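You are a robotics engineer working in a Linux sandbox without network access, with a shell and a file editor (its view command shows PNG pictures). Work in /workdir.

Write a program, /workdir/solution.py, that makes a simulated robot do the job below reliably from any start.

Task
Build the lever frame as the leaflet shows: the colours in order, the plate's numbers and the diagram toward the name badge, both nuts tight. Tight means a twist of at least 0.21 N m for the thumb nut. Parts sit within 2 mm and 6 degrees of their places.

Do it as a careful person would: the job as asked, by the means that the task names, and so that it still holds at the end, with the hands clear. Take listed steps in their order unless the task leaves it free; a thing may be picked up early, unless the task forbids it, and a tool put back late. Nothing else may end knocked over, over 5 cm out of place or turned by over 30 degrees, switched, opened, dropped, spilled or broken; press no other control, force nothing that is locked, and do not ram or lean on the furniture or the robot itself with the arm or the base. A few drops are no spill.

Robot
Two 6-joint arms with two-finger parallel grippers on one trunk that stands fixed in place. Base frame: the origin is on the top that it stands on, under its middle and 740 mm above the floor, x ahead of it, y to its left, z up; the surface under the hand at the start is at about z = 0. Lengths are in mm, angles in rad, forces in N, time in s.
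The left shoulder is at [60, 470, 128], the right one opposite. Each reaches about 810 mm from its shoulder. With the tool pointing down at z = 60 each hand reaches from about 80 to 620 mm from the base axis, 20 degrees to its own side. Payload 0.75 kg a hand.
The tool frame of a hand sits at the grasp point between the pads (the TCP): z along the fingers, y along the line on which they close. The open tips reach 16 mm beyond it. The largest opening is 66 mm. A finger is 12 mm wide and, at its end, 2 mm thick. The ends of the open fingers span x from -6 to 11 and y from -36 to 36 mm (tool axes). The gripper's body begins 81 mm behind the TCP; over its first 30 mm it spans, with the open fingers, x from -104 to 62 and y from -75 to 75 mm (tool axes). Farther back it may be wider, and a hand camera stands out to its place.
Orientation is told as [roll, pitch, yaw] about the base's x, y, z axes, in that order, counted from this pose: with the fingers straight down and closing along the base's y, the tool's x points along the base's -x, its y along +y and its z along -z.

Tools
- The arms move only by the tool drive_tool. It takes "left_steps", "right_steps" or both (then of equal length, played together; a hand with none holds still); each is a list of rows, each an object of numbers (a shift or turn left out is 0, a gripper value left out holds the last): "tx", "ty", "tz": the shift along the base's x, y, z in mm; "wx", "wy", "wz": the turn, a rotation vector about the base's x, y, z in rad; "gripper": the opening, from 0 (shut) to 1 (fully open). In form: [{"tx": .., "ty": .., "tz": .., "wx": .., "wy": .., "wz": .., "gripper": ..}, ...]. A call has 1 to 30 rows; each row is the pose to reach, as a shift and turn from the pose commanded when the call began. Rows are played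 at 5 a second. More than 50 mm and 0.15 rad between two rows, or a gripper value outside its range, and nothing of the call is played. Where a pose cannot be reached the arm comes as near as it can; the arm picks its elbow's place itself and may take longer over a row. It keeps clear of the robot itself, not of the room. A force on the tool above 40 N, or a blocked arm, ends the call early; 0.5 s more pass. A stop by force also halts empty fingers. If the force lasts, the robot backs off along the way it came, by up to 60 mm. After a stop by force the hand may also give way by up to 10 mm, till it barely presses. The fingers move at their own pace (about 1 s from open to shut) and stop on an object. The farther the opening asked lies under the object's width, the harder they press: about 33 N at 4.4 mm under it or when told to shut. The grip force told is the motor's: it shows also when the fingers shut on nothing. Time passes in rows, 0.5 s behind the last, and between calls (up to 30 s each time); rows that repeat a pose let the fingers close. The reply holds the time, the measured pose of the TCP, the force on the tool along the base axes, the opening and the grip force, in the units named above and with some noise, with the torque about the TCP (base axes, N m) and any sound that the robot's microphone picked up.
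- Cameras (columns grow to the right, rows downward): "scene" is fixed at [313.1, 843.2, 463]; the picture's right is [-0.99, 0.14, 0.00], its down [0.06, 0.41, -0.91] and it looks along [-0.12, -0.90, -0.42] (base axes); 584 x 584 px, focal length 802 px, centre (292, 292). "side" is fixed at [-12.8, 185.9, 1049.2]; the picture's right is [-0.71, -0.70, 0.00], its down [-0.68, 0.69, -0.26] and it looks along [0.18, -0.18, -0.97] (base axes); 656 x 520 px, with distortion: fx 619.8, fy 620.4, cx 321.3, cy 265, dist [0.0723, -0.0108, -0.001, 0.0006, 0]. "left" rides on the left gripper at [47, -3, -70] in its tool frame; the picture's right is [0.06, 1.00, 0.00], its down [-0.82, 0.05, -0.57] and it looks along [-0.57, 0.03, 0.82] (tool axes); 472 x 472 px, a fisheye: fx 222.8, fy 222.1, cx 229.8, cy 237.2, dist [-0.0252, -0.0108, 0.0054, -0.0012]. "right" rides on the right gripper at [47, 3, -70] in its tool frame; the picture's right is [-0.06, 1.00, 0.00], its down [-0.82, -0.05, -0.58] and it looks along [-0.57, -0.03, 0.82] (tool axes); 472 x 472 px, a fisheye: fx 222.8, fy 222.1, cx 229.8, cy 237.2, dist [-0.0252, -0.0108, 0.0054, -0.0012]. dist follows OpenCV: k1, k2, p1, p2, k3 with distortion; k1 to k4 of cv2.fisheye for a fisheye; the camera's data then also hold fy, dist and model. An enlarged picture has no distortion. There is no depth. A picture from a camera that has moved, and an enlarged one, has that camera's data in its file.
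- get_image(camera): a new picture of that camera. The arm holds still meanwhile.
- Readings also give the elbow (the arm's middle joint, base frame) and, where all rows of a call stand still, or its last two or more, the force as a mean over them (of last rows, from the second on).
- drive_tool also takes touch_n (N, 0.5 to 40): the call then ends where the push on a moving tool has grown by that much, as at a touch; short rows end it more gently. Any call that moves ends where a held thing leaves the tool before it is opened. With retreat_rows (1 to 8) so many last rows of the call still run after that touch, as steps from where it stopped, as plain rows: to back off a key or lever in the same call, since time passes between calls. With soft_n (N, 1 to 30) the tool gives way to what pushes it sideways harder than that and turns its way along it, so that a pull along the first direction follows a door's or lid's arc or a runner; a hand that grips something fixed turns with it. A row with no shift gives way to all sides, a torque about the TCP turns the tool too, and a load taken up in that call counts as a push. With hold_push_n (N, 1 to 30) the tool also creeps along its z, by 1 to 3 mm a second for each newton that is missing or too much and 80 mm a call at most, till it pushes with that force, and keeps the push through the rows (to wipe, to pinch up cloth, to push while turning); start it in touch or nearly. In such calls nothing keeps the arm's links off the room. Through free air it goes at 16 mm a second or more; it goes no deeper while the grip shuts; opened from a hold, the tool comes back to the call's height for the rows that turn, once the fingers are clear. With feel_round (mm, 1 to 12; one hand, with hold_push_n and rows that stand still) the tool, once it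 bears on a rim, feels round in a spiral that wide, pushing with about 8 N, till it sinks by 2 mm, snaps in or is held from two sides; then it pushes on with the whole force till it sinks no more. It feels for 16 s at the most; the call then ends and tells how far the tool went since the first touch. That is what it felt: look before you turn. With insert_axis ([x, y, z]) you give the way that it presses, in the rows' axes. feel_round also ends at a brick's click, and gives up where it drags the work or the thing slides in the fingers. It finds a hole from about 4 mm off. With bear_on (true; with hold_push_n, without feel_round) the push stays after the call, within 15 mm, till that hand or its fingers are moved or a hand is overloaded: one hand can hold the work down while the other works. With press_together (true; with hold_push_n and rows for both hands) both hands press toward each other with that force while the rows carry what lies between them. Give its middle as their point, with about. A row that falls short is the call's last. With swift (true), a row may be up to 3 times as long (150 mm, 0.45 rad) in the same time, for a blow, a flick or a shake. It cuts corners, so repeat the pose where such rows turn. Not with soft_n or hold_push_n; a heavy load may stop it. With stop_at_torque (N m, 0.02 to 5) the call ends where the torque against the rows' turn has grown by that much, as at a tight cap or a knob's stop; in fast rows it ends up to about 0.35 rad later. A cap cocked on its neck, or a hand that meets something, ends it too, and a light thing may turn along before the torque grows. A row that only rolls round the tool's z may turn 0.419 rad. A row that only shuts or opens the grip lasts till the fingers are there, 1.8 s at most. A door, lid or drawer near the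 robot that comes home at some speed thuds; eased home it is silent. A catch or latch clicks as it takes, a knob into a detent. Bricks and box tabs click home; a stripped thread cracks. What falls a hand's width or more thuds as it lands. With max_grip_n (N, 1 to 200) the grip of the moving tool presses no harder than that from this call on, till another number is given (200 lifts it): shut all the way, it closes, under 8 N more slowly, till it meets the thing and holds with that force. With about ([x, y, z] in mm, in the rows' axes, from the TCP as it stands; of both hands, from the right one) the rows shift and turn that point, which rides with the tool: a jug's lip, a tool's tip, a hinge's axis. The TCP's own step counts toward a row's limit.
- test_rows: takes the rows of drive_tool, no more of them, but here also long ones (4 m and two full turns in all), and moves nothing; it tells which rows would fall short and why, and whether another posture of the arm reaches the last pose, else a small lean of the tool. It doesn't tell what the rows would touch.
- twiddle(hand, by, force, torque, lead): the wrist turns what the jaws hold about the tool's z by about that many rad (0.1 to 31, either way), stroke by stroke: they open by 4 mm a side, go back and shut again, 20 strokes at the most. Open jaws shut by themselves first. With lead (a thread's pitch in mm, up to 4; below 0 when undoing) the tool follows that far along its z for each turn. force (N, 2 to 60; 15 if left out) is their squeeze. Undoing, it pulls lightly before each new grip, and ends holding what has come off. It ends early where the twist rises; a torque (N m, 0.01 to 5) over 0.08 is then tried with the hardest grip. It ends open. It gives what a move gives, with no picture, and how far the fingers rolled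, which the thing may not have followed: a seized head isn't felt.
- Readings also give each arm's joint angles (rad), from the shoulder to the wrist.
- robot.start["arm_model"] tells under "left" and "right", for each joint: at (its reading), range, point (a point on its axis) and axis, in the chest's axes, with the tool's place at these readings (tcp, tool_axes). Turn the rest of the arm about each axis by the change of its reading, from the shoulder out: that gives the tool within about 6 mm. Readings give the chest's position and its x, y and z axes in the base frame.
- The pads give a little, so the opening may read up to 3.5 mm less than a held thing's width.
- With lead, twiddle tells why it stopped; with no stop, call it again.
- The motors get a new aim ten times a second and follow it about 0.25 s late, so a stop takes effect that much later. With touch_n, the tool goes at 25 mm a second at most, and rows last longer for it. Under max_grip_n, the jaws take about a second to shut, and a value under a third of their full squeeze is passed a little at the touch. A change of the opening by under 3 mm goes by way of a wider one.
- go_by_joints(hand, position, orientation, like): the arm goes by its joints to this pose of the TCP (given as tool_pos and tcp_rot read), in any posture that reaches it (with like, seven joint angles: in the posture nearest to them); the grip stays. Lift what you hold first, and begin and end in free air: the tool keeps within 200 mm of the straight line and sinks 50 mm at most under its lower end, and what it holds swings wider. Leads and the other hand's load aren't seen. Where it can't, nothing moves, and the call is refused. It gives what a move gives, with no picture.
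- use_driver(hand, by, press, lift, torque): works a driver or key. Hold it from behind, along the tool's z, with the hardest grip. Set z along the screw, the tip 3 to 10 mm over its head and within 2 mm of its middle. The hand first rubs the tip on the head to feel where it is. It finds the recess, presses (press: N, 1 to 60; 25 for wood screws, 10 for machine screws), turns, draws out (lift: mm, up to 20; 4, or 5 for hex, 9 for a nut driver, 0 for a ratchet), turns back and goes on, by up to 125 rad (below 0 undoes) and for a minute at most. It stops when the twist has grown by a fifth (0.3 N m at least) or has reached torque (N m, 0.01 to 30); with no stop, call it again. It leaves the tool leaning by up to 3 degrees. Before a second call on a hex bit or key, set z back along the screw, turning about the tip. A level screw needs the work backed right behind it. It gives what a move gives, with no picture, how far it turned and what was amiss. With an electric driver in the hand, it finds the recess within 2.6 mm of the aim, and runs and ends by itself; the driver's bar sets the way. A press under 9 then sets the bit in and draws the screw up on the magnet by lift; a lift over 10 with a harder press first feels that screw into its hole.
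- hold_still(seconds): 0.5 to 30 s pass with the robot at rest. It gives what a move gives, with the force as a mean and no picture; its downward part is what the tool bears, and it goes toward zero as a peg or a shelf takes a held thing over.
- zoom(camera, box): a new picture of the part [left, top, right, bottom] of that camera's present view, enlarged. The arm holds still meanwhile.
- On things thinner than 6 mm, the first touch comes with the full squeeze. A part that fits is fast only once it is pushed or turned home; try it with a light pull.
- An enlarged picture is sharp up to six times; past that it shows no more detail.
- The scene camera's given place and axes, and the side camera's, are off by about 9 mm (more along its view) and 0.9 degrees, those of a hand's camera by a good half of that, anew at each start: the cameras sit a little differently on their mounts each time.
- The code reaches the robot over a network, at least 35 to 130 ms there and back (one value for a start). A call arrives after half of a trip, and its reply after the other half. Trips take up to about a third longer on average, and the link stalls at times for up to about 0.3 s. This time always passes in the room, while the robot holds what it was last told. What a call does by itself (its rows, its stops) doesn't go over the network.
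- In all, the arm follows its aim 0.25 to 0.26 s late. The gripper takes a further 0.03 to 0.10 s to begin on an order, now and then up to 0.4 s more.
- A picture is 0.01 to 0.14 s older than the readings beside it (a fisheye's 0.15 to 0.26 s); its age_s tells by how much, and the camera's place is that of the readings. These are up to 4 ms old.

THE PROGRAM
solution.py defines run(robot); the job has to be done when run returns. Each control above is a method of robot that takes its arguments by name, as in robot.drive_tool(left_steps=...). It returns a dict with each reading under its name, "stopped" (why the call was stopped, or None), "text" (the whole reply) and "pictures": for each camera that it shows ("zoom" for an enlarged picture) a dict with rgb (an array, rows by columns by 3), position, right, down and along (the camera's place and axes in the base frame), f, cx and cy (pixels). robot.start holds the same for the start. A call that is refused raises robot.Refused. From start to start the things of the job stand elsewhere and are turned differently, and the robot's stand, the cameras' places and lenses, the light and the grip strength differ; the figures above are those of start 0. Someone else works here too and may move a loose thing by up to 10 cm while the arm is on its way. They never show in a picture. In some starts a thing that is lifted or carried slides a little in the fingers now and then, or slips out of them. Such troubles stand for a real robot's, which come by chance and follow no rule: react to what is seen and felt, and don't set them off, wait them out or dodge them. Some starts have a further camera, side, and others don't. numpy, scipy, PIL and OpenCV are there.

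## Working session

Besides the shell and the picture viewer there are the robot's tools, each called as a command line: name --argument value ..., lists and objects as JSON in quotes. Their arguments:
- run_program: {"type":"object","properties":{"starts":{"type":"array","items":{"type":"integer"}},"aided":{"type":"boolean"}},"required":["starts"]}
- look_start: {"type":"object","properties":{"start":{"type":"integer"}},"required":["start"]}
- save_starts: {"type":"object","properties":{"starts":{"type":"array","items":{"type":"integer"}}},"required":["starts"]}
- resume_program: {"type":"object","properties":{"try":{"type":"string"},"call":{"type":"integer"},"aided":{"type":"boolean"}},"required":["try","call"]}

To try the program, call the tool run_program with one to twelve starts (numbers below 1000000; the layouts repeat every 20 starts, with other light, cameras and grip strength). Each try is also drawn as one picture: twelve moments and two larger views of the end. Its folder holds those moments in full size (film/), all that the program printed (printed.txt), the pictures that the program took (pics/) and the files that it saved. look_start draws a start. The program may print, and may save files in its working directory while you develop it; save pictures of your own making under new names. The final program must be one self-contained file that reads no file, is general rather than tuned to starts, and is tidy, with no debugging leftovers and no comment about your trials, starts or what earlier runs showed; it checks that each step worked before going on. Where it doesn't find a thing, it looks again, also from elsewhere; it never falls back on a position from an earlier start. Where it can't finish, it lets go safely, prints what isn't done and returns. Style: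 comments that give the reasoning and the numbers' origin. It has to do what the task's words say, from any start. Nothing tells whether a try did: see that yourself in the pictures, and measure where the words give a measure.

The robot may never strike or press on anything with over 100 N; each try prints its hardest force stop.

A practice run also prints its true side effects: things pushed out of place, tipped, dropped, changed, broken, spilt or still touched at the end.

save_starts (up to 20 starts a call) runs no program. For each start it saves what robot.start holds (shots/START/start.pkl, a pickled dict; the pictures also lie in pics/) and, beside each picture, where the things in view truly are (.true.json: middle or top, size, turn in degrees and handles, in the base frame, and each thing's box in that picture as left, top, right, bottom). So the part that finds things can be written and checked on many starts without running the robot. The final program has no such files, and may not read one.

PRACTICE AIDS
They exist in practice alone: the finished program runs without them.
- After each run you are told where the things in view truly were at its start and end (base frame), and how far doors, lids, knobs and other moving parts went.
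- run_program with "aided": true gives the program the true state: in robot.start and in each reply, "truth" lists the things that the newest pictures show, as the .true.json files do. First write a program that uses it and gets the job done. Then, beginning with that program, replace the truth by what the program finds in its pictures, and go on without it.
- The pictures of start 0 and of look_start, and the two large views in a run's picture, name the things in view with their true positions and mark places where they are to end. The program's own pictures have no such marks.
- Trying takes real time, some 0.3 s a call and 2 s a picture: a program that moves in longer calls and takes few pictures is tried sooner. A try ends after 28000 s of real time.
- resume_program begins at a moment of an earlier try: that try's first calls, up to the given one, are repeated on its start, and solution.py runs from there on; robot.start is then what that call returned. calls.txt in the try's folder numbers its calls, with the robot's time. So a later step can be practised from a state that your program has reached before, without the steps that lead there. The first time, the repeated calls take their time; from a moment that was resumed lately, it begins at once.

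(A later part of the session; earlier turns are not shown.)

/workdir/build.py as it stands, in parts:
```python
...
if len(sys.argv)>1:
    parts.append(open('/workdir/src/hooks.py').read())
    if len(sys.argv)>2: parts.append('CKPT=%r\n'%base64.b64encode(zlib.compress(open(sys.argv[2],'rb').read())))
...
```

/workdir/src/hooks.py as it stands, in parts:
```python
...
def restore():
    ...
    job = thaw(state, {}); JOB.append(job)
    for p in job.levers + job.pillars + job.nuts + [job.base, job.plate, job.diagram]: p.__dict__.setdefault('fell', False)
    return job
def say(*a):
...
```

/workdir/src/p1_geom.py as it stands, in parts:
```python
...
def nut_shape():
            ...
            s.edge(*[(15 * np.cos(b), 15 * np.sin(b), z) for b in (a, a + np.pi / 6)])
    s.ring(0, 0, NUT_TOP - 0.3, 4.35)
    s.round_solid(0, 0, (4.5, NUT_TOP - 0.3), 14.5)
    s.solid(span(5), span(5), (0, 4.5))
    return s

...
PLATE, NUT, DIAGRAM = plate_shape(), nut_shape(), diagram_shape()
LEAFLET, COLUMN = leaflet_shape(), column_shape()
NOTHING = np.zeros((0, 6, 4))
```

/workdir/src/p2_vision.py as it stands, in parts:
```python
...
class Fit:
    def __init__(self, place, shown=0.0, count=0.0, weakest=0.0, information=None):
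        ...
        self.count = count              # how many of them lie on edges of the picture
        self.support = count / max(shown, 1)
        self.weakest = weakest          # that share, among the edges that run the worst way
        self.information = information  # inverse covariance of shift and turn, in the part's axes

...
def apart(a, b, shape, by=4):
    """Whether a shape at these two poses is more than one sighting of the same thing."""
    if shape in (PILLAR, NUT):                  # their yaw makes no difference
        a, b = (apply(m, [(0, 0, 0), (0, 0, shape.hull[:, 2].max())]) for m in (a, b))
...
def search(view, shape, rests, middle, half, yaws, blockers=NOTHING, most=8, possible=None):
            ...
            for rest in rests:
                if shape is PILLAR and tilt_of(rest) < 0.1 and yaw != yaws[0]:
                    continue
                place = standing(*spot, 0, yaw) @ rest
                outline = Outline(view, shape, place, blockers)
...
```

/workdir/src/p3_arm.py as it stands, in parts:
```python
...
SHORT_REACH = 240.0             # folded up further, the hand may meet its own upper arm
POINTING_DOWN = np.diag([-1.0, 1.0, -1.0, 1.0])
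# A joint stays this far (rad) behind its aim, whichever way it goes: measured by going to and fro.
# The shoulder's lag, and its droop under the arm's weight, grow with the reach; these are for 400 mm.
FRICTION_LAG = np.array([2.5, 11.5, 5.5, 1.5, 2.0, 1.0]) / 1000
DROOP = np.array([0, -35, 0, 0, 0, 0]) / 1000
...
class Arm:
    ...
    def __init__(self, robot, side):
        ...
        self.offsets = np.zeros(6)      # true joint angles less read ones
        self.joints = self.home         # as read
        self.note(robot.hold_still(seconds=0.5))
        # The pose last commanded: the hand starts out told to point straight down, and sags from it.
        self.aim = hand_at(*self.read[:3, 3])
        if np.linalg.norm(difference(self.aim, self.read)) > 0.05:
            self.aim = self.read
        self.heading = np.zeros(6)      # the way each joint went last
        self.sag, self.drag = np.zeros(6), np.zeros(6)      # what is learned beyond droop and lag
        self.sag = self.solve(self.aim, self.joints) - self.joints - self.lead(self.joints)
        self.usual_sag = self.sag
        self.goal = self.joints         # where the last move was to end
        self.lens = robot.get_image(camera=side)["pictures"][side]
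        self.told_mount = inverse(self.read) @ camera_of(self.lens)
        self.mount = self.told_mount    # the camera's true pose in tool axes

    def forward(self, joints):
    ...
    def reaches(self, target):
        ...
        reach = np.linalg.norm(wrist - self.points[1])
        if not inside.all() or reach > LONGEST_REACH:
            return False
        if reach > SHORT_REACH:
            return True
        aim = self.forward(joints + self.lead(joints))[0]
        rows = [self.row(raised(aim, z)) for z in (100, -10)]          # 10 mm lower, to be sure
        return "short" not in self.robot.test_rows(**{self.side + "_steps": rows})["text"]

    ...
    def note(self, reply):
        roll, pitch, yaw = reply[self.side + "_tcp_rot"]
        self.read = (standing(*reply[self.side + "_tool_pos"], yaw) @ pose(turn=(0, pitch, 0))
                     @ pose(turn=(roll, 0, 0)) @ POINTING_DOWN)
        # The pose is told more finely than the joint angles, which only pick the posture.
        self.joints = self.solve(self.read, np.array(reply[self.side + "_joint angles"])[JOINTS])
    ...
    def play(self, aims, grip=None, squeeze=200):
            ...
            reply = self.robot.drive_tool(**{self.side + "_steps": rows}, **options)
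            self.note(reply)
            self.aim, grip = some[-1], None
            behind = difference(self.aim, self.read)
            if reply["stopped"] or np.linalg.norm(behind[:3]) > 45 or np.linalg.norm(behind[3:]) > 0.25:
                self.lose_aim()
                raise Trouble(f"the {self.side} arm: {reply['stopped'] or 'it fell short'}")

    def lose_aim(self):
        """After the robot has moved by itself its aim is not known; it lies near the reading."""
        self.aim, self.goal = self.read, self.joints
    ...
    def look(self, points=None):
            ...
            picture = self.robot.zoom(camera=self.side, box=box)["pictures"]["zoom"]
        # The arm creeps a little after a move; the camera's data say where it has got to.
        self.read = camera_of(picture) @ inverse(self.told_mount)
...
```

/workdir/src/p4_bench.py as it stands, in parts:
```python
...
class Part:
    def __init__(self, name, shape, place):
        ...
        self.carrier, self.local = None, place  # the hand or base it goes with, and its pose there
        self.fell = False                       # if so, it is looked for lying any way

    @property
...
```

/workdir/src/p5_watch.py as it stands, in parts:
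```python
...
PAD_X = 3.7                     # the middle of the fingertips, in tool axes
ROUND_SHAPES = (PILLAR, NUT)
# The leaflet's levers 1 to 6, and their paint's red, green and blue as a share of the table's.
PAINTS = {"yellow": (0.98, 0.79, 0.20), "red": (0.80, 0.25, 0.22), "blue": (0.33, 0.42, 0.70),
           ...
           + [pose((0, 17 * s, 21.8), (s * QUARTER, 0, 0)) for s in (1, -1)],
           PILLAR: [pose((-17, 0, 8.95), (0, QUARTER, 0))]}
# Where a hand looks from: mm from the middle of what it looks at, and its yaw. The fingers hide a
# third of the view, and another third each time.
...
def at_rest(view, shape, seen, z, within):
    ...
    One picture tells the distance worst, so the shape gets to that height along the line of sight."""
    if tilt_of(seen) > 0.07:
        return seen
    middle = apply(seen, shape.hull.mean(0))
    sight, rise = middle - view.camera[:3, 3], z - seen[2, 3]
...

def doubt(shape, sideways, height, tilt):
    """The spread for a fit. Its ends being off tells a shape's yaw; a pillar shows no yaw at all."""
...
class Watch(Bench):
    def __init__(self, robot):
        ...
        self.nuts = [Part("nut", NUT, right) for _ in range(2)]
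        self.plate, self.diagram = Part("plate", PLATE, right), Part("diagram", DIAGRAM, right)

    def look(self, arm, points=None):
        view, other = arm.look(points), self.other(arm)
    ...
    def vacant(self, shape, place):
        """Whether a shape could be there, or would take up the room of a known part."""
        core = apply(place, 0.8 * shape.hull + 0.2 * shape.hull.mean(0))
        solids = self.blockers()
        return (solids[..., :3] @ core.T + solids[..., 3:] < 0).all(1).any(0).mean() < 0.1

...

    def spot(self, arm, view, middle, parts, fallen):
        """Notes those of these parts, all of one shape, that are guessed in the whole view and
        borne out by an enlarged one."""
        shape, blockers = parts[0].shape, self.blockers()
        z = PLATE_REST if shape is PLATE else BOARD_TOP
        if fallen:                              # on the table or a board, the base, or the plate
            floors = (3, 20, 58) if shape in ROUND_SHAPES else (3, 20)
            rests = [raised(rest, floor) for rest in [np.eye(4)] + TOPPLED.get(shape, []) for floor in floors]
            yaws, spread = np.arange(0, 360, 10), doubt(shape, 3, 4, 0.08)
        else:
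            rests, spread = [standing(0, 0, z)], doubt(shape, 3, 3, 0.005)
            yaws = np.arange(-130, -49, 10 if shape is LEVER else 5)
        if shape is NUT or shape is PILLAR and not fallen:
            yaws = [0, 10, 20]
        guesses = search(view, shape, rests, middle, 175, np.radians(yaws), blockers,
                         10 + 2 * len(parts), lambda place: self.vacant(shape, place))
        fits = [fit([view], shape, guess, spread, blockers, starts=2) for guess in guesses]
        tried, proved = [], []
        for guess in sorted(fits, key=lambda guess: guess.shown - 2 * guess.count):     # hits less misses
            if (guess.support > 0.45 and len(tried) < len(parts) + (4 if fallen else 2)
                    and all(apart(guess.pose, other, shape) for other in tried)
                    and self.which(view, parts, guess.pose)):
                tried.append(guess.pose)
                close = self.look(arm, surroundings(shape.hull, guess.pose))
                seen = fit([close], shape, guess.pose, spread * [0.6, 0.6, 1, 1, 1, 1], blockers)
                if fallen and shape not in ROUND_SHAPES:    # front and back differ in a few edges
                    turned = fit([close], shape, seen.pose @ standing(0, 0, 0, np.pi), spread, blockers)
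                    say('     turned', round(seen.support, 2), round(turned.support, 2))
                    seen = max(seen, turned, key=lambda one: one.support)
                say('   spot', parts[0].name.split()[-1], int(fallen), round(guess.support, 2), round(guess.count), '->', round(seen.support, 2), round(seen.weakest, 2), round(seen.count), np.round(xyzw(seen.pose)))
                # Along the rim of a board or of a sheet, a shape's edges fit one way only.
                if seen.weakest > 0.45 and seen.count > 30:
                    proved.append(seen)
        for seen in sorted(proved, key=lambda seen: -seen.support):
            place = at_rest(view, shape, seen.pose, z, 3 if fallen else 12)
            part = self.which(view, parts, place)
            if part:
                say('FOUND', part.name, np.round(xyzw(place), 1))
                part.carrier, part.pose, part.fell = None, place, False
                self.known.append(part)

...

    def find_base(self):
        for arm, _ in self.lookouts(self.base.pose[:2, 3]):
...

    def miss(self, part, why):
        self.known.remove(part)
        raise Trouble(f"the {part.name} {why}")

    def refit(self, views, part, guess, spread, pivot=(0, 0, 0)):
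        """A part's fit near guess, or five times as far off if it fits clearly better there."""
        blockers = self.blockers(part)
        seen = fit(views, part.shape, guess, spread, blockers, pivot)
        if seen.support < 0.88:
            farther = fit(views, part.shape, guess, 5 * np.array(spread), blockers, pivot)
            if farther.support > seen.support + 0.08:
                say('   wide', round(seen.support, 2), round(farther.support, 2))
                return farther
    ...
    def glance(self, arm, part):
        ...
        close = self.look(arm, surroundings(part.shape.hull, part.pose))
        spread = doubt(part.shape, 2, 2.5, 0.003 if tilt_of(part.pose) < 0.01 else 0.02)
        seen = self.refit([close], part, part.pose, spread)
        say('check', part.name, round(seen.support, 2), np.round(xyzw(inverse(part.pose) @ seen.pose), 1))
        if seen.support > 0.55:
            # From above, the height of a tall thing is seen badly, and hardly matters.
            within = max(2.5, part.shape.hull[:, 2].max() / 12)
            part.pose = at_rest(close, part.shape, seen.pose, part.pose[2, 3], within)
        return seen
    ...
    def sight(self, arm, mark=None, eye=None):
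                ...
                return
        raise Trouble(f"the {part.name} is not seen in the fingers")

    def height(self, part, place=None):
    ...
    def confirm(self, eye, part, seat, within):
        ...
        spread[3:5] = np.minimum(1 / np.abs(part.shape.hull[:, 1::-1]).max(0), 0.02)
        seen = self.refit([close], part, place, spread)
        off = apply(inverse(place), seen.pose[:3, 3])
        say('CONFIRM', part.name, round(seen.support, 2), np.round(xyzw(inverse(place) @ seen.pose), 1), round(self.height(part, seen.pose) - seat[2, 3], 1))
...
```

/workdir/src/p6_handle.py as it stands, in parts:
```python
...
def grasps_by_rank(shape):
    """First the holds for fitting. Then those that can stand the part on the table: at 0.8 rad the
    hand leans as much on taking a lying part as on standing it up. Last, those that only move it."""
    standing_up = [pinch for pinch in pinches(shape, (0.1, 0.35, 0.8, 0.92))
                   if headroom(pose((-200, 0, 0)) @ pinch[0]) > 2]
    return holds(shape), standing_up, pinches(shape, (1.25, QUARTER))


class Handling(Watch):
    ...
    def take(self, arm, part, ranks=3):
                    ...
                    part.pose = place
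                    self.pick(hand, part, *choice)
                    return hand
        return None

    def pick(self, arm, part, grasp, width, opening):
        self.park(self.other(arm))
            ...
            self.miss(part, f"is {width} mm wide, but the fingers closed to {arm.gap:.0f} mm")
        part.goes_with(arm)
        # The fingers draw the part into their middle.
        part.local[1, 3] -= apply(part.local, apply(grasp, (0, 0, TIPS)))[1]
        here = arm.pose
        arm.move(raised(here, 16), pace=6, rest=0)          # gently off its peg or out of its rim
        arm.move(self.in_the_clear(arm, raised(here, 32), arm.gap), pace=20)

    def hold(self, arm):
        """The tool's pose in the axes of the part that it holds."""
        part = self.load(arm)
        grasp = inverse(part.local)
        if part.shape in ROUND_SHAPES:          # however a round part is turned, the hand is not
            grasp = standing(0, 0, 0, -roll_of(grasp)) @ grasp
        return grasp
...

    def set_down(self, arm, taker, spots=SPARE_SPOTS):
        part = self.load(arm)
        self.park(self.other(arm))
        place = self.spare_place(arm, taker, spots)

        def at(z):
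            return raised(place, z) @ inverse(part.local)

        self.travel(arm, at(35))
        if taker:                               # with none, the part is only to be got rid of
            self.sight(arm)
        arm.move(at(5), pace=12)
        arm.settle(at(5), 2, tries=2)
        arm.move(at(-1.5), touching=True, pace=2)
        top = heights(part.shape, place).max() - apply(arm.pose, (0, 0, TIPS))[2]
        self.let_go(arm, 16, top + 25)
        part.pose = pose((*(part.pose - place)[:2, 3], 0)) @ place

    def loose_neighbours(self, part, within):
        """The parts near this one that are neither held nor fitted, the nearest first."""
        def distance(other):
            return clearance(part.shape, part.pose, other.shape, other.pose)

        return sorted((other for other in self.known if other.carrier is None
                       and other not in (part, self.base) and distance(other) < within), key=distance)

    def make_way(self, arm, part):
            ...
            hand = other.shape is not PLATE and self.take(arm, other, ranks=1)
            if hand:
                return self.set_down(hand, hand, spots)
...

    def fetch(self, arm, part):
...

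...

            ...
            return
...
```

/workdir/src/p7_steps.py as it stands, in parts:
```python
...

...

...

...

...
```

```bash
cd /workdir && cat > ta.py <<'E'
from dev import *
def read(o,side):
    roll,pitch,yaw=o[side+'_tcp_rot']; return standing(*o[side+'_tool_pos'],yaw)@pose(turn=(0,pitch,0))@pose(turn=(roll,0,0))@POINTING_DOWN
for st in (32,33,35,36,37,38,39,40,41,42,44):
    r=Run(f'029_start{st}'); job=loadjob(f'029_start{st}','lever'); rep={n:o for n,_,_,o in r.replies}; out=[]
    for arm in job.arms:
        d=np.array([difference(inverse(read(rep[l['n']-1],arm.side))@camera_of(l['view'][0]),arm.told_mount) for l in r.looks if l['side']==arm.side and l['n']-1 in rep and arm.side+'_tcp_rot' in rep[l['n']-1] and l['view'][0].get('model')=='fisheye'])
        out+=[arm.side,np.median(d,0)*[1,1,1,57,57,57],arm.told_mount[:3,3]]
    print(st,*out)
for s in range(6):
    S=pickle.load(open(f'shots/{s}/start.pkl','rb')); print(s,[xyzw(inverse(read(S,side))@camera_of(S['pictures'][side])) for side in('left','right')])
E
python3 ta.py
```

```text
32 left [ 0.   -0.17  0.17  0.05 -0.05  0.02] [ 47.84  -2.62 -71.36] right [-0.18  0.41  0.14  0.06  0.02  0.03] [ 46.71   1.86 -69.52]
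33 left [ 0.1  -0.07  0.18  0.06 -0.03  0.01] [ 46.6   -2.47 -71.27] right [-0.18 -0.04 -0.1  -0.03  0.05 -0.04] [ 48.4    2.74 -69.4 ]
35 left [-0.13 -0.3  -0.1  -0.03  0.09 -0.02] [ 46.97  -2.82 -70.83] right [-0.03 -0.04 -0.06 -0.    0.01  0.  ] [ 47.61   3.5  -69.62]
36 left [ 0.18  0.15  0.21 -0.01 -0.07  0.06] [ 47.7   -2.83 -71.57] right [ 0.26 -0.07 -0.19 -0.03  0.02  0.04] [ 46.17   2.3  -69.3 ]
37 left [ 0.23 -0.04  0.02  0.07 -0.04 -0.04] [ 46.6   -2.27 -71.36] right [-0.15 -0.07 -0.01  0.02  0.02 -0.02] [ 48.35   2.57 -69.52]
38 left [ 0.01  0.57 -0.23  0.    0.   -0.01] [ 47.64  -3.75 -71.07] right [-0.04  0.01 -0.05 -0.06  0.04  0.05] [ 46.45   3.3  -69.44]
39 left [ 0.14 -0.12  0.16  0.03 -0.04 -0.01] [ 46.68  -2.74 -71.12] right [-0.36  0.01 -0.05 -0.03 -0.02 -0.11] [ 48.37   3.1  -69.56]
40 left [ 0.03  0.1   0.29  0.02 -0.03 -0.06] [ 47.8   -3.58 -71.47] right [ 0.08 -0.1   0.01 -0.01 -0.01  0.  ] [ 46.07   3.42 -69.51]
41 left [ 0.23  0.26  0.03 -0.04  0.01  0.06] [ 47.52  -2.41 -71.32] right [-0.18  0.1  -0.14 -0.02 -0.01 -0.01] [ 47.14   1.66 -69.38]
42 left [-0.12 -0.2   0.08 -0.01 -0.02 -0.06] [ 46.69  -2.4  -71.32] right [-0.45 -0.04  0.12  0.05 -0.05  0.01] [ 48.73   2.88 -69.61]
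44 left [-0.26  0.09 -0.01 -0.03  0.01 -0.01] [ 48.1   -3.04 -71.27] right [ 0.03 -0.24  0.17  0.02  0.04 -0.02] [ 46.16   2.79 -69.69]
0 [array([ 46.64,  -2.97, -71.19, -28.06, -26.41,  83.59]), array([ 48.28,   3.67, -69.48, -26.91, -28.48,  90.15])]
1 [array([ 47.6 ,  -3.39, -71.17, -27.99, -26.5 ,  83.7 ]), array([ 46.45,   3.36, -69.68, -26.87, -28.54,  90.15])]
2 [array([ 46.77,  -2.83, -71.03, -28.18, -26.48,  83.65]), array([ 48.03,   3.32, -69.51, -26.88, -28.53,  90.27])]
3 [array([ 47.53,  -2.38, -71.11, -28.04, -26.38,  83.64]), array([ 47.35,   1.96, -69.32, -26.85, -28.49,  90.22])]
4 [array([ 46.7 ,  -2.33, -71.48, -28.12, -26.42,  83.61]), array([ 47.87,   2.95, -69.27, -26.83, -28.49,  90.25])]
5 [array([ 46.85,  -2.53, -70.97, -28.05, -26.45,  83.62]), array([ 47.91,   2.6 , -69.51, -26.8 , -28.61,  90.15])]
```

```bash
cd /workdir && cat > ta.py <<'E'
from dev import *
def read(o,side):
    roll,pitch,yaw=o[side+'_tcp_rot']; return standing(*o[side+'_tool_pos'],yaw)@pose(turn=(0,pitch,0))@pose(turn=(roll,0,0))@POINTING_DOWN
for st in (32,33,35,37,38,41,42,44):
    r=Run(f'029_start{st}'); rep={n:o for n,_,_,o in r.replies}
    for side in('left','right'):
        A=[];y=[];rot=[]
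        for l in r.looks:
            if l['side']==side and l['n']-1 in rep and side+'_tcp_rot' in rep[l['n']-1]:
                t=read(rep[l['n']-1],side); A.append(np.c_[t[:3,:3],np.eye(3)]); y.append(np.array(l['view'][0]['position'])-t[:3,3])
        A=np.vstack(A); y=np.concatenate(y); x=np.linalg.lstsq(np.vstack([A,[[0,0,0,0,0,.05]]]),np.r_[y,0],rcond=None)[0]; res=(y-A@x).reshape(-1,3)
        print(st,side,len(res),x,'res',res.std(0),np.abs(res).max(0))
E
python3 ta.py; grep -n "get_image\|zoom" runs/029_start41/calls.txt | head -3; cat runs/029_start41/pics/*json 2>/dev/null | head -c 600; ls runs/029_start41/pics | head -5
```

```text
32 left 43 [ 47.25  -2.85 -70.5   -0.68   0.17   0.71] res [0.14 0.18 0.19] [0.41 0.51 0.41]
32 right 28 [ 47.26   2.85 -69.81   0.82  -0.63  -0.36] res [0.17 0.16 0.16] [0.36 0.41 0.37]
33 left 55 [ 47.23  -2.81 -70.08   0.53   0.3    1.06] res [0.14 0.15 0.16] [0.33 0.36 0.51]
33 right 36 [ 47.3    2.84 -69.89  -0.98  -0.07  -0.38] res [0.11 0.14 0.18] [0.36 0.25 0.46]
35 left 50 [ 47.22  -2.83 -69.96   0.35  -0.25   0.94] res [0.13 0.16 0.17] [0.35 0.44 0.37]
35 right 35 [ 47.26   2.9  -69.99  -0.36   0.6   -0.29] res [0.14 0.15 0.16] [0.35 0.35 0.31]
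37 left 50 [ 47.29  -2.84 -69.77   0.59   0.45   1.56] res [0.14 0.17 0.16] [0.35 0.39 0.4 ]
37 right 41 [ 47.31   2.89 -70.    -1.06  -0.24  -0.55] res [0.18 0.25 0.17] [0.43 1.22 0.35]
38 left 55 [ 47.31  -2.89 -69.84  -0.37  -0.53   1.31] res [0.15 0.18 0.37] [0.38 0.5  2.44]
38 right 39 [ 47.26   2.87 -69.72   0.88   0.48  -0.24] res [0.14 0.19 0.14] [0.34 0.47 0.28]
41 left 53 [ 47.33  -2.8  -70.22  -0.35   0.59   1.13] res [0.15 0.17 0.19] [0.47 0.52 0.57]
41 right 53 [ 47.21   2.88 -70.13   0.16  -1.18  -0.65] res [0.17 0.15 0.15] [0.54 0.4  0.42]
42 left 58 [ 47.26  -2.82 -69.87   0.64   0.28   1.4 ] res [0.17 0.19 0.22] [0.53 0.45 1.35]
42 right 46 [ 47.21   2.82 -70.28  -1.14  -0.03  -0.81] res [0.17 0.15 0.14] [0.53 0.38 0.39]
44 left 35 [ 47.23  -2.84 -69.87  -0.74  -0.13   1.38] res [0.14 0.18 0.22] [0.31 0.46 0.43]
44 right 24 [ 47.26   2.86 -70.18   1.12  -0.25  -0.69] res [0.14 0.2  0.21] [0.35 0.51 0.45]
2:2 1.2 s get_image
4:4 2.5 s get_image
6:6 4.6 s get_image
{"position": [264.8, 163.2, 359.7], "right": [-0.0596, 0.9982, 0.0111], "down": [0.8233, 0.0428, 0.566], "along": [0.5645, 0.0428, -0.8244], "f": 222.8, "cx": 229.8, "cy": 237.2, "fy": 222.1, "dist": [-0.0252, -0.0108, 0.0054, -0.0012], "model": "fisheye", "age_s": 0.211}{"position": [287.5, -110.5, 317.6], "right": [0.0548, 0.9984, -0.0123], "down": [0.8202, -0.0379, 0.5708], "along": [0.5694, -0.0414, -0.821], "f": 222.8, "cx": 229.8, "cy": 237.2, "fy": 222.1, "dist": [-0.0252, -0.0108, 0.0054, -0.0012], "model": "fisheye", "age_s": 0.221}{"position": [319.6, -866.6, 421.7], "right": [0.9788000_left.json
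000_left.png
000_right.json
000_right.png
000_scene.json
```

```bash
cd /workdir
python3 - <<'E'
from ed import sub
sub('p1','''    s.ring(0, 0, NUT_TOP - 0.3, 4.35)
    s.round_solid(0, 0, (4.5, NUT_TOP - 0.3), 14.5)
    s.solid(span(5), span(5), (0, 4.5))
''','''    for z, radius in ((NUT_TOP - 0.3, 4.35), (0.3, 4.35), (0.3, 7.9)):
        s.ring(0, 0, z, radius)
    for z, radius in (((4.5, NUT_TOP - 0.3), 14.6), ((0.3, 4.5), 7.9)):
        s.tube(0, 0, z, radius)
        s.round_solid(0, 0, z, radius)
''')
sub('p3','''        self.joints = self.home         # as read
        self.note(robot.hold_still(seconds=0.5))
''','''        self.joints = self.home         # as read
        self.bias = np.zeros(3)
        reply = robot.hold_still(seconds=0.5)
        self.note(reply)
        self.lens = robot.get_image(camera=side)["pictures"][side]
        self.mount = self.told_mount = inverse(self.read) @ camera_of(self.lens)    # in tool axes
        # The hand's position is read with a steady error of a mm or so, but the camera's is not.
        self.bias = self.read[:3, :3] @ (CAMERA_PLACES[side] - self.told_mount[:3, 3])
        self.told_mount[:3, 3] = CAMERA_PLACES[side]
        self.note(reply)
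''')
sub('p3','''        self.lens = robot.get_image(camera=side)["pictures"][side]
        self.told_mount = inverse(self.read) @ camera_of(self.lens)
        self.mount = self.told_mount    # the camera's true pose in tool axes
''','')
sub('p3','''POINTING_DOWN = np.diag([-1.0, 1.0, -1.0, 1.0])
''','''POINTING_DOWN = np.diag([-1.0, 1.0, -1.0, 1.0])
# In tool axes: the description's figures, with the decimals that the cameras' data give.
CAMERA_PLACES = {"left": (47.25, -2.85, -70), "right": (47.25, 2.85, -70)}
''')
sub('p3','''        self.read = (standing(*reply[self.side + "_tool_pos"], yaw) @ pose(turn=(0, pitch, 0))
                     @ pose(turn=(roll, 0, 0)) @ POINTING_DOWN)
''','''        self.read = (standing(*(reply[self.side + "_tool_pos"] - self.bias), yaw)
                     @ pose(turn=(0, pitch, 0)) @ pose(turn=(roll, 0, 0)) @ POINTING_DOWN)
''')
sub('p3','''        if not inside.all() or reach > LONGEST_REACH:
            return False
''','''        if not inside.all() or reach > LONGEST_REACH:
            return False
        # Near a half turn, a small correction would send the hand round the other way; and in line
        # with the forearm, the wrist cannot turn it sideways.
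        if abs(roll_of(target)) > 2.8 or joints[4] < 0.3:
            return False
''')
sub('p3','''            self.note(reply)
            self.aim, grip = some[-1], None
            behind = difference(self.aim, self.read)
''','''            gap = self.gap if grip is None else 0
            self.note(reply)
            self.aim, grip = some[-1], None
            behind = difference(self.aim, self.read)
''')
sub('p3','''                raise Trouble(f"the {self.side} arm: {reply['stopped'] or 'it fell short'}")
''','''                raise Trouble(f"the {self.side} arm: {reply['stopped'] or 'it fell short'}")
            if self.gap < gap - 3:
                raise Trouble(f"the {self.side} hand's load has turned or slipped")
''')
sub('p3','''        # The arm creeps a little after a move; the camera's data say where it has got to.''','''        # The arm may creep after a move; the camera's data say where it has got to.''')
sub('hooks.py','''p.__dict__.setdefault('fell', False)
''','''p.__dict__.setdefault('fell', False); p.__dict__.setdefault('width', 0)
    for a in job.arms: a.__dict__.setdefault('bias', np.zeros(3))
''')
E
cat > ta.py <<'E'
# re-run logged lever fits (check / sight / confirm) with the new model against truth
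from dev import *
import collections
res=collections.defaultdict(list)
for st in (32,33,35,38,41,42):
    r=Run(f'029_start{st}'); seenn=set()
    for f in r.fits:
        if f['shape']!='LEVER' or f['n'] in seenn or f['views'][0][0].get('model')=='fisheye' or f['n']<52: continue
        seenn.add(f['n']); v=[r.view(x) for x in f['views']]
        a=fit(v,LEVER,f['guess'],f['spread'],f['blockers'],f['pivot']); b=fit(v,LEVER,f['guess'],5*np.array(f['spread']),f['blockers'],f['pivot'])
        old=[g for g in r.fits if g['n']==f['n'] and g['shape']=='LEVER']; o=old[-1] if old[-1]['support']>old[0]['support']+.08 else old[0]
        tr=[t for k,x in r.truth if k==f['n'] for t in x if 'signal' in t['name']]
        if not tr: continue
        c=lambda p: apply(p,(0,0,60.5)); t=min(tr,key=lambda t:np.linalg.norm(c(a.pose)-t['centre']))
        kind='check' if f['spread'][0]==2 else 'confirm' if f['spread'][0]==0.5 and f['spread'][2]==2 else 'sight'
        e=[c(p)-t['centre'] for p in (o['pose'],a.pose,b.pose)]
        res[kind].append([o['support'],a.support,b.support]+[x[2] for x in e]+[np.linalg.norm(x[:2]) for x in e])
        if abs(e[0][2])>4 or abs(e[1][2])>3 or (b.support>a.support+.05): print(st,f['n'],kind,np.array(res[kind][-1]))
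for k,x in res.items(): x=np.array(x); print(k,len(x),'mean',x.mean(0),'sd',x.std(0),'min',x.min(0)[:3])
E
time python3 ta.py
```

```text
32 118 check [0.86 0.85 0.84 6.82 0.53 0.64 7.63 8.51 8.33]
33 88 sight [ 0.94  0.5   0.85 -7.37 -1.32  0.92  5.07  0.3   3.25]
33 97 sight [ 0.9   0.8   0.84 -7.52 -5.39 -7.86  3.    4.22  4.46]
33 139 sight [  0.91   0.72   0.78 -10.59   0.32 -10.28   6.03   3.58   5.08]
33 144 confirm [  0.95   0.84   0.84 -13.57  -0.03  -0.02   5.09   3.34   3.33]
33 151 check [ 0.87  0.58  0.65 -1.06 -4.95 -0.5   3.61  4.94  3.75]
33 184 sight [  0.86   0.73   0.73 -10.42   0.23 -10.44   5.17   3.63   7.21]
35 146 check [0.96 0.88 0.87 3.38 3.59 3.01 3.59 3.5  3.54]
38 145 confirm [  0.94   0.84   0.79 -13.79  -0.35 -14.09   5.99   4.57   6.96]
38 152 check [ 0.83  0.67  0.73 -5.11 -4.6  -1.15  3.28  3.1   4.12]
38 159 sight [  0.53   0.53   0.69 -11.88 -11.61  -1.98  11.54  11.78   5.15]
38 181 sight [  0.91   0.8    0.82 -10.24   0.59   0.62   7.08   3.69   3.68]
41 93 check [ 0.92  0.8   0.86 -4.2  -0.14 -3.77  4.18  4.76  4.09]
41 196 sight [ 0.77  0.66  0.63 21.7  21.28 21.48  7.83  7.7   9.06]
41 208 sight [ 0.93  0.56  0.82  0.3  14.34  0.27  3.64  5.97  3.38]
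42 64 sight [ 0.68  0.6   0.65 17.93 18.26 18.23  2.37  1.76  3.05]
42 78 sight [ 0.83  0.47  0.83 -0.04 11.2   0.34  2.11  1.41  2.21]
42 87 sight [ 0.89  0.69  0.89  0.08 -0.55  0.8   1.26  0.7   2.57]
42 91 sight [ 0.96  0.74  0.79  0.43  4.01 -8.69  1.2   0.81  5.31]
42 102 check [ 0.9   0.85  0.86  4.83 -0.28 -0.1   0.9   0.3   0.28]
42 148 check [ 0.85  0.84  0.85  5.5  -0.34 -0.23  0.79  0.32  0.32]
42 176 sight [ 0.81  0.74  0.68 17.2  17.49 17.49  0.81  0.97  1.84]
42 193 sight [ 0.66  0.48  0.84 10.69 13.36  0.5   1.01  1.12  2.92]
42 205 sight [ 0.73  0.6   0.88 14.84  8.79  1.5   2.41  0.88  3.36]
42 209 sight [ 0.73  0.65  0.88 14.29 14.82  0.24  0.96  0.81  2.33]
42 221 sight [ 0.66  0.58  0.86 15.93 16.26  1.28  1.29  0.38  2.58]
42 237 sight [ 0.91  0.59  0.85  0.58 12.61  1.33  1.84  0.4   2.46]
check 45 mean [ 0.9   0.84  0.84  0.57  0.02 -0.08  3.9   3.9   4.04] sd [0.04 0.06 0.06 2.25 1.43 2.09 2.33 2.43 2.46] min [0.8  0.58 0.65]
sight 89 mean [ 0.91  0.82  0.83  0.57  1.7  -0.7   3.75  3.69  4.24] sd [0.08 0.11 0.06 5.25 5.06 5.1  2.08 2.14 2.05] min [0.53 0.47 0.63]
confirm 38 mean [ 0.92  0.88  0.88 -1.18 -0.26 -0.93  4.05  3.93  3.9 ] sd [0.03 0.03 0.03 3.06 0.57 3.03 1.66 1.54 1.63] min [0.84 0.84 0.78]
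real	0m35.212s
user	1m5.042s
sys	0m0.663s
```

```bash
cd /workdir && python3 - <<'E'
from ed import sub
# ---- vision
sub('p2','''        self.support = count / max(shown, 1)
''','''        self.support = count / max(shown, 1)
        self.score = 2 * count - shown  # hits less misses
''')
sub('p2','''                if shape is PILLAR and tilt_of(rest) < 0.1 and yaw != yaws[0]:
                    continue
''','''                if shape in ROUND_SHAPES and abs(rest[2, 2]) > 0.9 and yaw > yaws[0] + 0.4:
                    continue                    # its look repeats every 30 degrees
''')
sub('p2','''    if shape in (PILLAR, NUT):                  # their yaw''','''    if shape in ROUND_SHAPES:                   # their yaw''')
sub('p1','''LEAFLET, COLUMN = leaflet_shape(), column_shape()
''','''LEAFLET, COLUMN = leaflet_shape(), column_shape()
ROUND_SHAPES = (PILLAR, NUT)
''')
# ---- bench
sub('p4','''        self.fell = False                       # if so, it is looked for lying any way
''','''        self.fell = False                       # if so, it may lie any way round
        self.width = 0.0                        # the fingers' gap when they took it
''')
sub('p4','''        here = arm.pose
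        for rise in np.arange(205 - here[2, 3], 10, -20):
            if arm.reaches(raised(here, rise)):
                return arm.move(raised(here, rise), pace=10)
''','''        here = arm.pose
        upright = hand_at(*here[:3, 3], np.clip(roll_of(here), -2, 2))
        for tool, rise in itertools.product((here, upright), np.arange(205 - here[2, 3], 10, -20)):
            if arm.reaches(raised(tool, rise)):
                return arm.move(raised(tool, rise), pace=10)
''')
# ---- watch
sub('p5','''ROUND_SHAPES = (PILLAR, NUT)
''','')
sub('p5','''           PILLAR: [pose((-17, 0, 8.95), (0, QUARTER, 0))]}
''','''           PILLAR: [pose((-17, 0, 8.95), (0, QUARTER, 0))],
           NUT: [pose((-9, 0, 14.5), (0, QUARTER, 0)), pose((0, 0, NUT_TOP), (np.pi, 0, 0))]}
# A lever may also come to lean on a neighbour.
LEANING = {LEVER: [pose((-16 * s, 0, 14), (0, s * 1.15, 0)) for s in (1, -1)]}
# What a part can fall on: the table or a board, and the base; the plate or the studs; the levers.
FLOORS = {LEVER: (3, 20), DIAGRAM: (3, 20), PILLAR: (3, 20), NUT: (3, 20, 60), PLATE: (3, 20, 55, 72, 139)}
''')
sub('p5','''    if tilt_of(seen) > 0.07:
        return seen
''','''    if tilt_of(seen) > min(0.07, 2 / np.abs(shape.hull[:, :2]).max()):
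        return seen
''')
sub('p5','''        """Whether a shape could be there, or would take up the room of a known part."""
        core = apply(place, 0.8 * shape.hull + 0.2 * shape.hull.mean(0))
        solids = self.blockers()
''','''        """Whether a shape could be there, or would take up the room of a known thing."""
        core = apply(place, 0.8 * shape.hull + 0.2 * shape.hull.mean(0))
        solids = np.concatenate([self.blockers(), LEAFLET.solids, COLUMN.solids])
''')
s=open('src/p5_watch.py').read()
a=s.index('    def spot(self, arm'); b=s.index('    def find_base(self):')
s=s[:a]+'''    def spot(self, arm, view, middle, parts, fallen):
        """Poses of these parts, all of one shape, that are guessed in the whole view and borne out
        by an enlarged one; the best come first."""
        shape, blockers = parts[0].shape, self.blockers()
        if fallen:
            rests = [raised(rest, z) for rest in [np.eye(4)] + TOPPLED.get(shape, []) for z in FLOORS[shape]]
            rests += LEANING.get(shape, [])
            yaws, spread = np.arange(0, 360, 10), doubt(shape, 3.5, 3.5, min(0.1, 6 / size_of(shape)))
            guesses = [parts[0].pose] + [level(parts[0].pose, z) for z in FLOORS[shape]]
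        else:
            rests = [standing(0, 0, PLATE_REST if shape is PLATE else BOARD_TOP)]
            yaws = np.arange(-130, -49, 5 if shape in (PLATE, DIAGRAM) else 10)
            spread, guesses = doubt(shape, 3, 3, 0.005), []
        guesses += search(view, shape, rests, middle, 175, np.radians(yaws), blockers,
                          10 + 2 * len(parts), lambda place: self.vacant(shape, place))
        pivot = shape.hull.mean(0)
        fits = [fit([view], shape, guess, spread, blockers, pivot, starts=2) for guess in guesses]
        tried, proved = [], []
        for guess in sorted(fits, key=lambda guess: -guess.score):
            if (guess.support > 0.45 and len(tried) < len(parts) + (4 if fallen else 2)
                    and all(apart(guess.pose, other, shape) for other in tried)
                    and self.which(view, parts, guess.pose)):
                tried.append(guess.pose)
                close = self.look(arm, surroundings(shape.hull, guess.pose))
                seen = fit([close], shape, guess.pose, spread * [0.6, 0.6, 1, 1, 1, 1], blockers, pivot)
                say('   spot', parts[0].name.split()[-1], int(fallen), round(guess.support, 2), round(guess.count), '->', round(seen.support, 2), round(seen.weakest, 2), round(seen.count), np.round(xyzw(seen.pose)))
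                # Along the rim of a board or of a sheet, a shape's edges fit one way only.
                if seen.weakest > 0.42 and seen.count > 30:
                    proved.append(seen)
        return [seen.pose for seen in sorted(proved, key=lambda seen: -seen.support)]

    def examine(self, shape, place):
        """One picture tells badly how high a fallen part lies, how it leans and which way round it
        is; four from different sides tell it well. Returns its pose, or None if they don't show it."""
        pivot, blockers = shape.hull.mean(0), self.blockers()
        views = [self.look(arm, surroundings(shape.hull, place, 14))
                 for arm, _ in itertools.islice(self.lookouts(apply(place, pivot)[:2]), 4)]
        spread, best = doubt(shape, 5, 5, min(0.13, 8 / size_of(shape))), Fit(place)
        turned = pose((0, 0, 2 * pivot[2]), (np.pi, 0, 0)) if shape is NUT else standing(0, 0, 0, np.pi)
        for turn, share in ((np.eye(4), 1), (turned, 1), (np.eye(4), 0.5), (turned, 0.5)):
            seen = fit(views, shape, best.pose @ turn, share * spread, blockers, pivot)
            say('     examine', round(seen.support, 2), round(seen.weakest, 2), round(seen.score), np.round(xyzw(seen.pose)), round(np.degrees(tilt_of(seen.pose))))
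            if seen.score > best.score and heights(shape, seen.pose).min() > -3.5:
                best = seen
        return at_rest(views[0], shape, best.pose, 0, 0) if best.support > 0.55 else None

    def note(self, view, parts, place):
        part = self.which(view, parts, place)
        if part:
            say('FOUND', part.name, np.round(xyzw(place), 1))
            part.carrier, part.pose, part.fell = None, place, False
            self.known.append(part)

    def find(self, parts):
        """Looks for parts that lie near each other, till all are found."""
        missing = [part for part in parts if part not in self.known]
        if not missing:
            return
        for k, (arm, middle) in enumerate(self.lookouts(missing[0].pose[:2, 3])):
            view, doubtful = self.look(arm), []
            # The big shapes go first, since they hide others. A part that is not known to have
            # fallen gets two looks as an upright one, before any way of lying counts.
            for fallen, shape in itertools.product((False, True), (DIAGRAM, PLATE, LEVER, PILLAR, NUT)):
                alike = [part for part in missing if part.shape is shape and part not in self.known
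                         and (part.fell == fallen or fallen and k >= 2)]
                for place in self.spot(arm, view, middle, alike, fallen) if alike else []:
                    if fallen:
                        doubtful.append((alike, place))
                    else:
                        z = PLATE_REST if shape is PLATE else BOARD_TOP
                        self.note(view, alike, at_rest(view, shape, place, z, 12))
            for alike, place in doubtful[:4]:
                place = self.examine(alike[0].shape, place) if self.which(view, alike, place) else None
                if place is not None:
                    self.note(view, alike, place)
            missing = [part for part in missing if part not in self.known]
            if not missing:
                return
        raise Lost("not found: " + ", ".join(part.name for part in missing))

'''+s[b:]
open('src/p5_watch.py','w').write(s)
sub('p5','''def doubt(shape,''','''def size_of(shape):
    return np.ptp(shape.hull, axis=0).max() / 2


def doubt(shape,''')
sub('p5','''    def miss(self, part, why):
        self.known.remove(part)
        raise Trouble(f"the {part.name} {why}")

    def refit(self, views, part, guess, spread, pivot=(0, 0, 0)):
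        """A part's fit near guess, or five times as far off if it fits clearly better there."""
        blockers = self.blockers(part)
        seen = fit(views, part.shape, guess, spread, blockers, pivot)
        if seen.support < 0.88:
            farther = fit(views, part.shape, guess, 5 * np.array(spread), blockers, pivot)
            if farther.support > seen.support + 0.08:
''','''    def forget(self, part, fell=False):
        part.goes_with(None)
        part.fell = fell or tilt_of(part.pose) > 0.1
        self.known.remove(part)

    def miss(self, part, why):
        self.forget(part)
        raise Trouble(f"the {part.name} {why}")

    def refit(self, views, part, guess, spread, pivot=(0, 0, 0), floor=0):
        """A part's fit near guess, or five times as far off if it fits clearly better there.

        The rounded edges' highlights look like the part farther away, so it must stay over floor."""
        blockers = self.blockers(part)
        seen = fit(views, part.shape, guess, spread, blockers, pivot)
        if seen.support < 0.85:
            farther = fit(views, part.shape, guess, 5 * np.array(spread), blockers, pivot)
            lowest = heights(part.shape, farther.pose).min()
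            if farther.support > seen.support + 0.08 and lowest > floor - 4:
''')
sub('p5','''        spread = doubt(part.shape, 2, 2.5, 0.003 if tilt_of(part.pose) < 0.01 else 0.02)
        seen = self.refit([close], part, part.pose, spread)
''','''        spread = doubt(part.shape, 2, 1.5, 0.003 if tilt_of(part.pose) < 0.01 else 0.015)
        seen = self.refit([close], part, part.pose, spread)
''')
sub('p5','''            within = max(2.5, part.shape.hull[:, 2].max() / 12)
''','''            within = {LEVER: 4.5, DIAGRAM: 9}.get(part.shape, 2.5)
''')
sub('p5','''        raise Trouble(f"the {part.name} is not seen in the fingers")
''','''        part.fell = True
        raise Trouble(f"the {part.name} is not seen in the fingers")
''')
sub('p5','''        seen = self.refit([close], part, place, spread)
        off =''','''        seen = self.refit([close], part, place, spread, floor=place[2, 3])
        off =''')
# ---- handling
sub('p6','''    return holds(shape), standing_up, pinches(shape, (1.25, QUARTER))
''','''    return holds(shape), standing_up, pinches(shape, (1.25, QUARTER, 2.22, 2.35, 2.48))
''')
sub('p6','''    hand leans as much on taking a lying part as on standing it up. Last, those that only move it."""''',
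'''    hand leans as much on taking a lying part as on standing it up. Last, those that only move it,
    or lay a nut that is upside down on its side."""''')
sub('p6','''                    self.pick(hand, part, *choice)
                    return hand
''','''                    self.grasp(hand, part, *choice)
                    here = hand.pose
                    hand.move(raised(here, 16), pace=6, rest=0)     # gently off its peg or rim
                    hand.move(self.in_the_clear(hand, raised(here, 32), hand.gap), pace=20)
                    return hand
''')
sub('p6','''    def pick(self, arm, part, grasp, width, opening):''','''    def grasp(self, arm, part, grasp, width, opening):''')
sub('p6','''        part.goes_with(arm)
''','''        part.goes_with(arm)
        part.width = arm.gap
''')
sub('p6','''        here = arm.pose
        arm.move(raised(here, 16), pace=6, rest=0)          # gently off its peg or out of its rim
        arm.move(self.in_the_clear(arm, raised(here, 32), arm.gap), pace=20)
''','')
sub('p6','''        grasp = inverse(part.local)
        for rest, wanted in rests:
''','''        grasp = self.hold(arm)
        for rest, wanted in rests:
''')
s=open('src/p6_handle.py').read()
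a=s.index('    def set_down(self'); b=s.index('    def loose_neighbours')
s=s[:a]+'''    def set_down(self, arm, taker, spots=SPARE_SPOTS):
        """With no taker the part is only to be got rid of, and goes down by touch instead of by sight."""
        part = self.load(arm)
        self.park(self.other(arm))
        place = self.spare_place(arm, taker, spots)

        def at(z):
            return raised(place, z) @ self.hold(arm)

        self.travel(arm, at(35))
        if taker:
            self.sight(arm)
            arm.move(at(5), pace=12)
            arm.settle(at(5), 2, tries=2)
        for z in [-1.5] if taker else range(27, -2, -4):
            arm.move(at(z), touching=True, pace=2)
            if arm.pose[2, 3] > at(z)[2, 3] + 4:
                break
        top = heights(part.shape, place).max() - apply(arm.pose, (0, 0, TIPS))[2]
        self.let_go(arm, 16, max(top, 0) + 25)
        part.pose = pose((*(part.pose - place)[:2, 3], 0)) @ place
        if part.fell or tilt_of(place) > 0.1:   # it may have rolled or toppled
            self.forget(part, fell=True)

'''+s[b:]
a=s.index('    def free_fingers(self')
s=s[:a]+'''    def free_fingers(self, arm):
        """Notes what has become of the hand's load, and backs the hand off, open if it is empty."""
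        arm.note(self.robot.hold_still(seconds=0.5))
        load = self.load(arm)
        if load and arm.gap < 1.5:
            self.forget(load, fell=True)
        elif load and abs(arm.gap - load.width) > 3:
            load.fell = True
        if not self.load(arm) and arm.gap < WIDEST - 10:
            arm.grip(arm.gap + 10)
        self.back_off(arm)

    def recover(self, part):
        """After a mishap with this part: frees the hands, and looks at what may have moved."""
        for arm in self.arms:
            self.free_fingers(arm)
        if self.base not in self.known:
            self.find_base()
        for arm in self.arms:
            if self.load(arm) and self.load(arm).fell:
                self.set_down(arm, None)
        if part.carrier in self.arms:
            return
        # What fell may have knocked others over, and the stop for it comes some 130 mm late.
        near = self.loose_neighbours(part, 200 if part.fell else 80)
        for arm, _ in itertools.islice(self.lookouts(part.pose[:2, 3]), bool(near)):
            for other in near:
                if 0 < self.glance(arm, other).support <= 0.4:
                    self.forget(other, part.fell)
        self.find([part] + [other for other in self.parts if other is not part])
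'''
open('src/p6_handle.py','w').write(s)
sub('p6','''            if hand:
                return self.set_down(hand, hand, spots)
''','''            if hand:
                self.set_down(hand, hand, spots)
                if tilt_of(part.pose) > 0.1:    # it may have leaned on that one
                    self.forget(part)
                return
''')
sub('p5','''        self.plate, self.diagram = Part("plate", PLATE, right), Part("diagram", DIAGRAM, right)
''','''        self.plate, self.diagram = Part("plate", PLATE, right), Part("diagram", DIAGRAM, right)
        self.parts = self.levers + self.pillars + self.nuts + [self.plate, self.diagram]
''')
sub('hooks.py','''    for a in job.arms:''','''    job.parts = job.levers + job.pillars + job.nuts + [job.plate, job.diagram]
    for a in job.arms:''')
# ---- steps
s=open('src/p7_steps.py').read()
a=s.index('    def slip_on(self'); b=s.index('    def stud(self, side):')
s=s[:a]+'''    def push_past(self, arm, axis, height, radii):
        """Lowers the held part past a height at which it can catch, and returns whether it went.

        If it catches, it is stirred in a star, which crosses the middle from all sides."""
        part, at = self.load(arm), self.over(arm, axis)
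        for radius in radii:
            star = [at(height - 4, radius * np.cos(a), radius * np.sin(a)) for a in STAR if radius]
            arm.move(*star, at(height - 7.5), touching=True, pace=1.7)
            self.sight(arm)
            say('PAST', height, radius, np.round(xyzw(inverse(self.base.pose @ axis) @ part.pose), 1), round(self.height(part) - height, 1))
            if self.height(part) < height - 2.5:
                return True
        return False

    def slip_on(self, arm, axis, top, mark, lookout):
        """Lines the held part's holes up over what ends at height top, and slips it on.

        lookout: how far above and beside that the part is while the camera takes aim."""
        part, at = self.load(arm), self.over(arm, axis)
        for _ in range(5):
            arm.move(at(top + lookout[0], lookout[1]), pace=10)
            self.sight(arm, mark)
            arm.move(at(top + 3), pace=5)
            arm.settle(at(top + 3), 0.5, part.local[:3, 3], turn=0.006 if part.shape is PLATE else 0.015)
            say('over', np.round(xyzw(inverse(self.base.pose @ axis) @ part.pose), 1))
            if self.push_past(arm, axis, top, (0, 2.5)):
                return
            arm.move(at(top + 6), touching=True, pace=5)
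        raise Trouble(f"the {part.name} does not slip on")

    def pass_ledge(self, arm, axis):
        if not self.push_past(arm, axis, LEDGE, (0, 1.5, 2.5, 3.5)):
            raise Trouble(f"the {self.load(arm).name} catches on a stud")

'''+s[b:]
a=s.index('    def set_plate(self'); b=s.index('    def set_nut(self')
s=s[:a]+'''    def threaded(self, plate):
        """Whether some of the levers stand in the plate's slots."""
        place = inverse(self.base.pose) @ plate.pose
        return (np.hypot(place[0, 3], place[1, 3] - ROW_Y) < 12 and abs(yaw_of(place)) < 0.1
                and PLATE_Z - 5 < heights(PLATE, place).min() < HANDLE_TOP - 3)

    def slide_down(self, arm, axis, lowest):
        """A plate that rubs on the levers swings in the fingers and jams, so it goes down in stages,
        and is made level and lined up again before each."""
        plate, at = self.load(arm), self.over(arm, axis)
        for _ in range(10):
            height = self.height(plate)
            if height < lowest + 5:
                return
            arm.settle(at(height - 1), 0.7, plate.local[:3, 3], height=3, turn=0.008, tries=3)
            arm.move(at(max(height - 15, lowest)), touching=True, pace=3)
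            self.sight(arm)
            say('SLIDE', np.round(xyzw(inverse(self.base.pose @ axis) @ plate.pose), 1), round(self.height(plate), 1))
        raise Trouble("the plate sticks on the levers")

    def set_plate(self, plate):
        row = standing(0, ROW_Y, 0)
        handles = row @ pose((0, 1.5, 0))       # the middle of the levers' handles and catches
        if self.threaded(plate):                # a try has failed: take it near its higher end
            side = np.sign(plate.pose[2, 0]) or 1
            arm = self.stud(side)[0]
            self.grasp(arm, plate, hand_at(side * 95, 0, TIPS - 2, np.pi * (side > 0)), 50, WIDEST)
            self.sight(arm)
        else:
            side, arm = 1, self.right
            self.fetch(arm, plate)
            self.travel(arm, self.over(arm, handles)(HANDLE_TOP + 22, 0, -30))      # not to hide the base
            self.sight(arm, (STUD_X, ROW_Y, STUD_TOP))
        try:
            if self.height(plate) > HANDLE_TOP - 3:
                self.slip_on(arm, handles, HANDLE_TOP, None, (9, 0))
            self.slide_down(arm, handles, STUD_TOP + 12)
            if self.height(plate) > STUD_TOP - 3:
                self.slip_on(arm, row, STUD_TOP, (side * STUD_X, ROW_Y, STUD_TOP), (8, 0))
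            self.pass_ledge(arm, row)
        except Trouble:
            if self.threaded(plate):            # pulled up askew, it would jam and lift the frame
                self.let_go(arm, 12, 0)
                self.forget(plate, fell=True)
            raise
        self.let_go(arm, 12, 95)
        self.confirm(arm, plate, raised(row, PLATE_Z), 3)

'''+s[b:]
open('src/p7_steps.py','w').write(s)
sub('p7','''NUT_Z = PLATE_Z + PLATE_TOP
''','''NUT_Z = PLATE_Z + PLATE_TOP
HANDLE_TOP = SLAB_TOP + LEVER_TOP
STAR = np.arange(7) * 6 * np.pi / 7
''')
E
sed -i 's/if shape is NUT or shape is PILLAR and not fallen//' src/p5_watch.py; python3 build.py a; ./mocks.sh "3 1" "7 2 0.02 0 signal" "12 3 0.1 0 nut" "5 4 0.05 0 pillar"
```

```text
2025 lines
== 3 1
The lever frame is built.
start 3 seed 1 sim 670 cpu 32 {'hold': 4, 'pic': 138, 'drive': 314, 'test': 6} 
 bumps {}
 ends [array([290.3, 309.2, 224.2]), array([ 290. , -309. ,  225.7])] OFF: []
== 7 2 0.02 0 signal
[123] ** dropped brown signal lever [321.2 285.9   8.9  33.  -85.5  33. ]
[124 165] TROUBLE the left hand's load has turned or slipped 
[182] ** dropped brown signal lever [329.5 297.5   0.    0.    0.   97.4]
[183 265] TROUBLE the left hand's load has turned or slipped 
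[248] ** dropped white signal lever [228.  -48.9   8.9  81.   60.8 -81. ]
[249 382] TROUBLE the left hand's load has turned or slipped 
The lever frame is built.
start 7 seed 2 sim 978 cpu 52 {'hold': 10, 'pic': 195, 'drive': 422, 'test': 10} 
 bumps {}
 ends [array([290.3, 310.5, 223.9]), array([ 289.7, -311.1,  225.4])] OFF: []
== 12 3 0.1 0 nut
[253] ** dropped thumb nut [ 126.3 -308.6    0.     0.     0.    29.6]
[254 342] TROUBLE the right hand's load has turned or slipped 
[294] ** dropped thumb nut [151.2 136.7  14.5   8.1  89.7  -8.1]
[295 411] TROUBLE the left hand's load has turned or slipped 
[316] ** dropped thumb nut [176.3 101.9  14.5 -45.   81.6  45. ]
[317 449] TROUBLE the left hand's load has turned or slipped 
The lever frame is built.
start 12 seed 3 sim 850 cpu 44 {'hold': 10, 'pic': 171, 'drive': 378, 'test': 14} 
 bumps {}
 ends [array([290.7, 309.3, 223.5]), array([ 289.4, -309.2,  225.6])] OFF: []
== 5 4 0.05 0 pillar
The lever frame is built.
start 5 seed 4 sim 671 cpu 37 {'hold': 4, 'pic': 137, 'drive': 310, 'test': 4} 
 bumps {}
 ends [array([289.4, 309.7, 224.1]), array([ 290.6, -309.6,  225.7])] OFF: []
```

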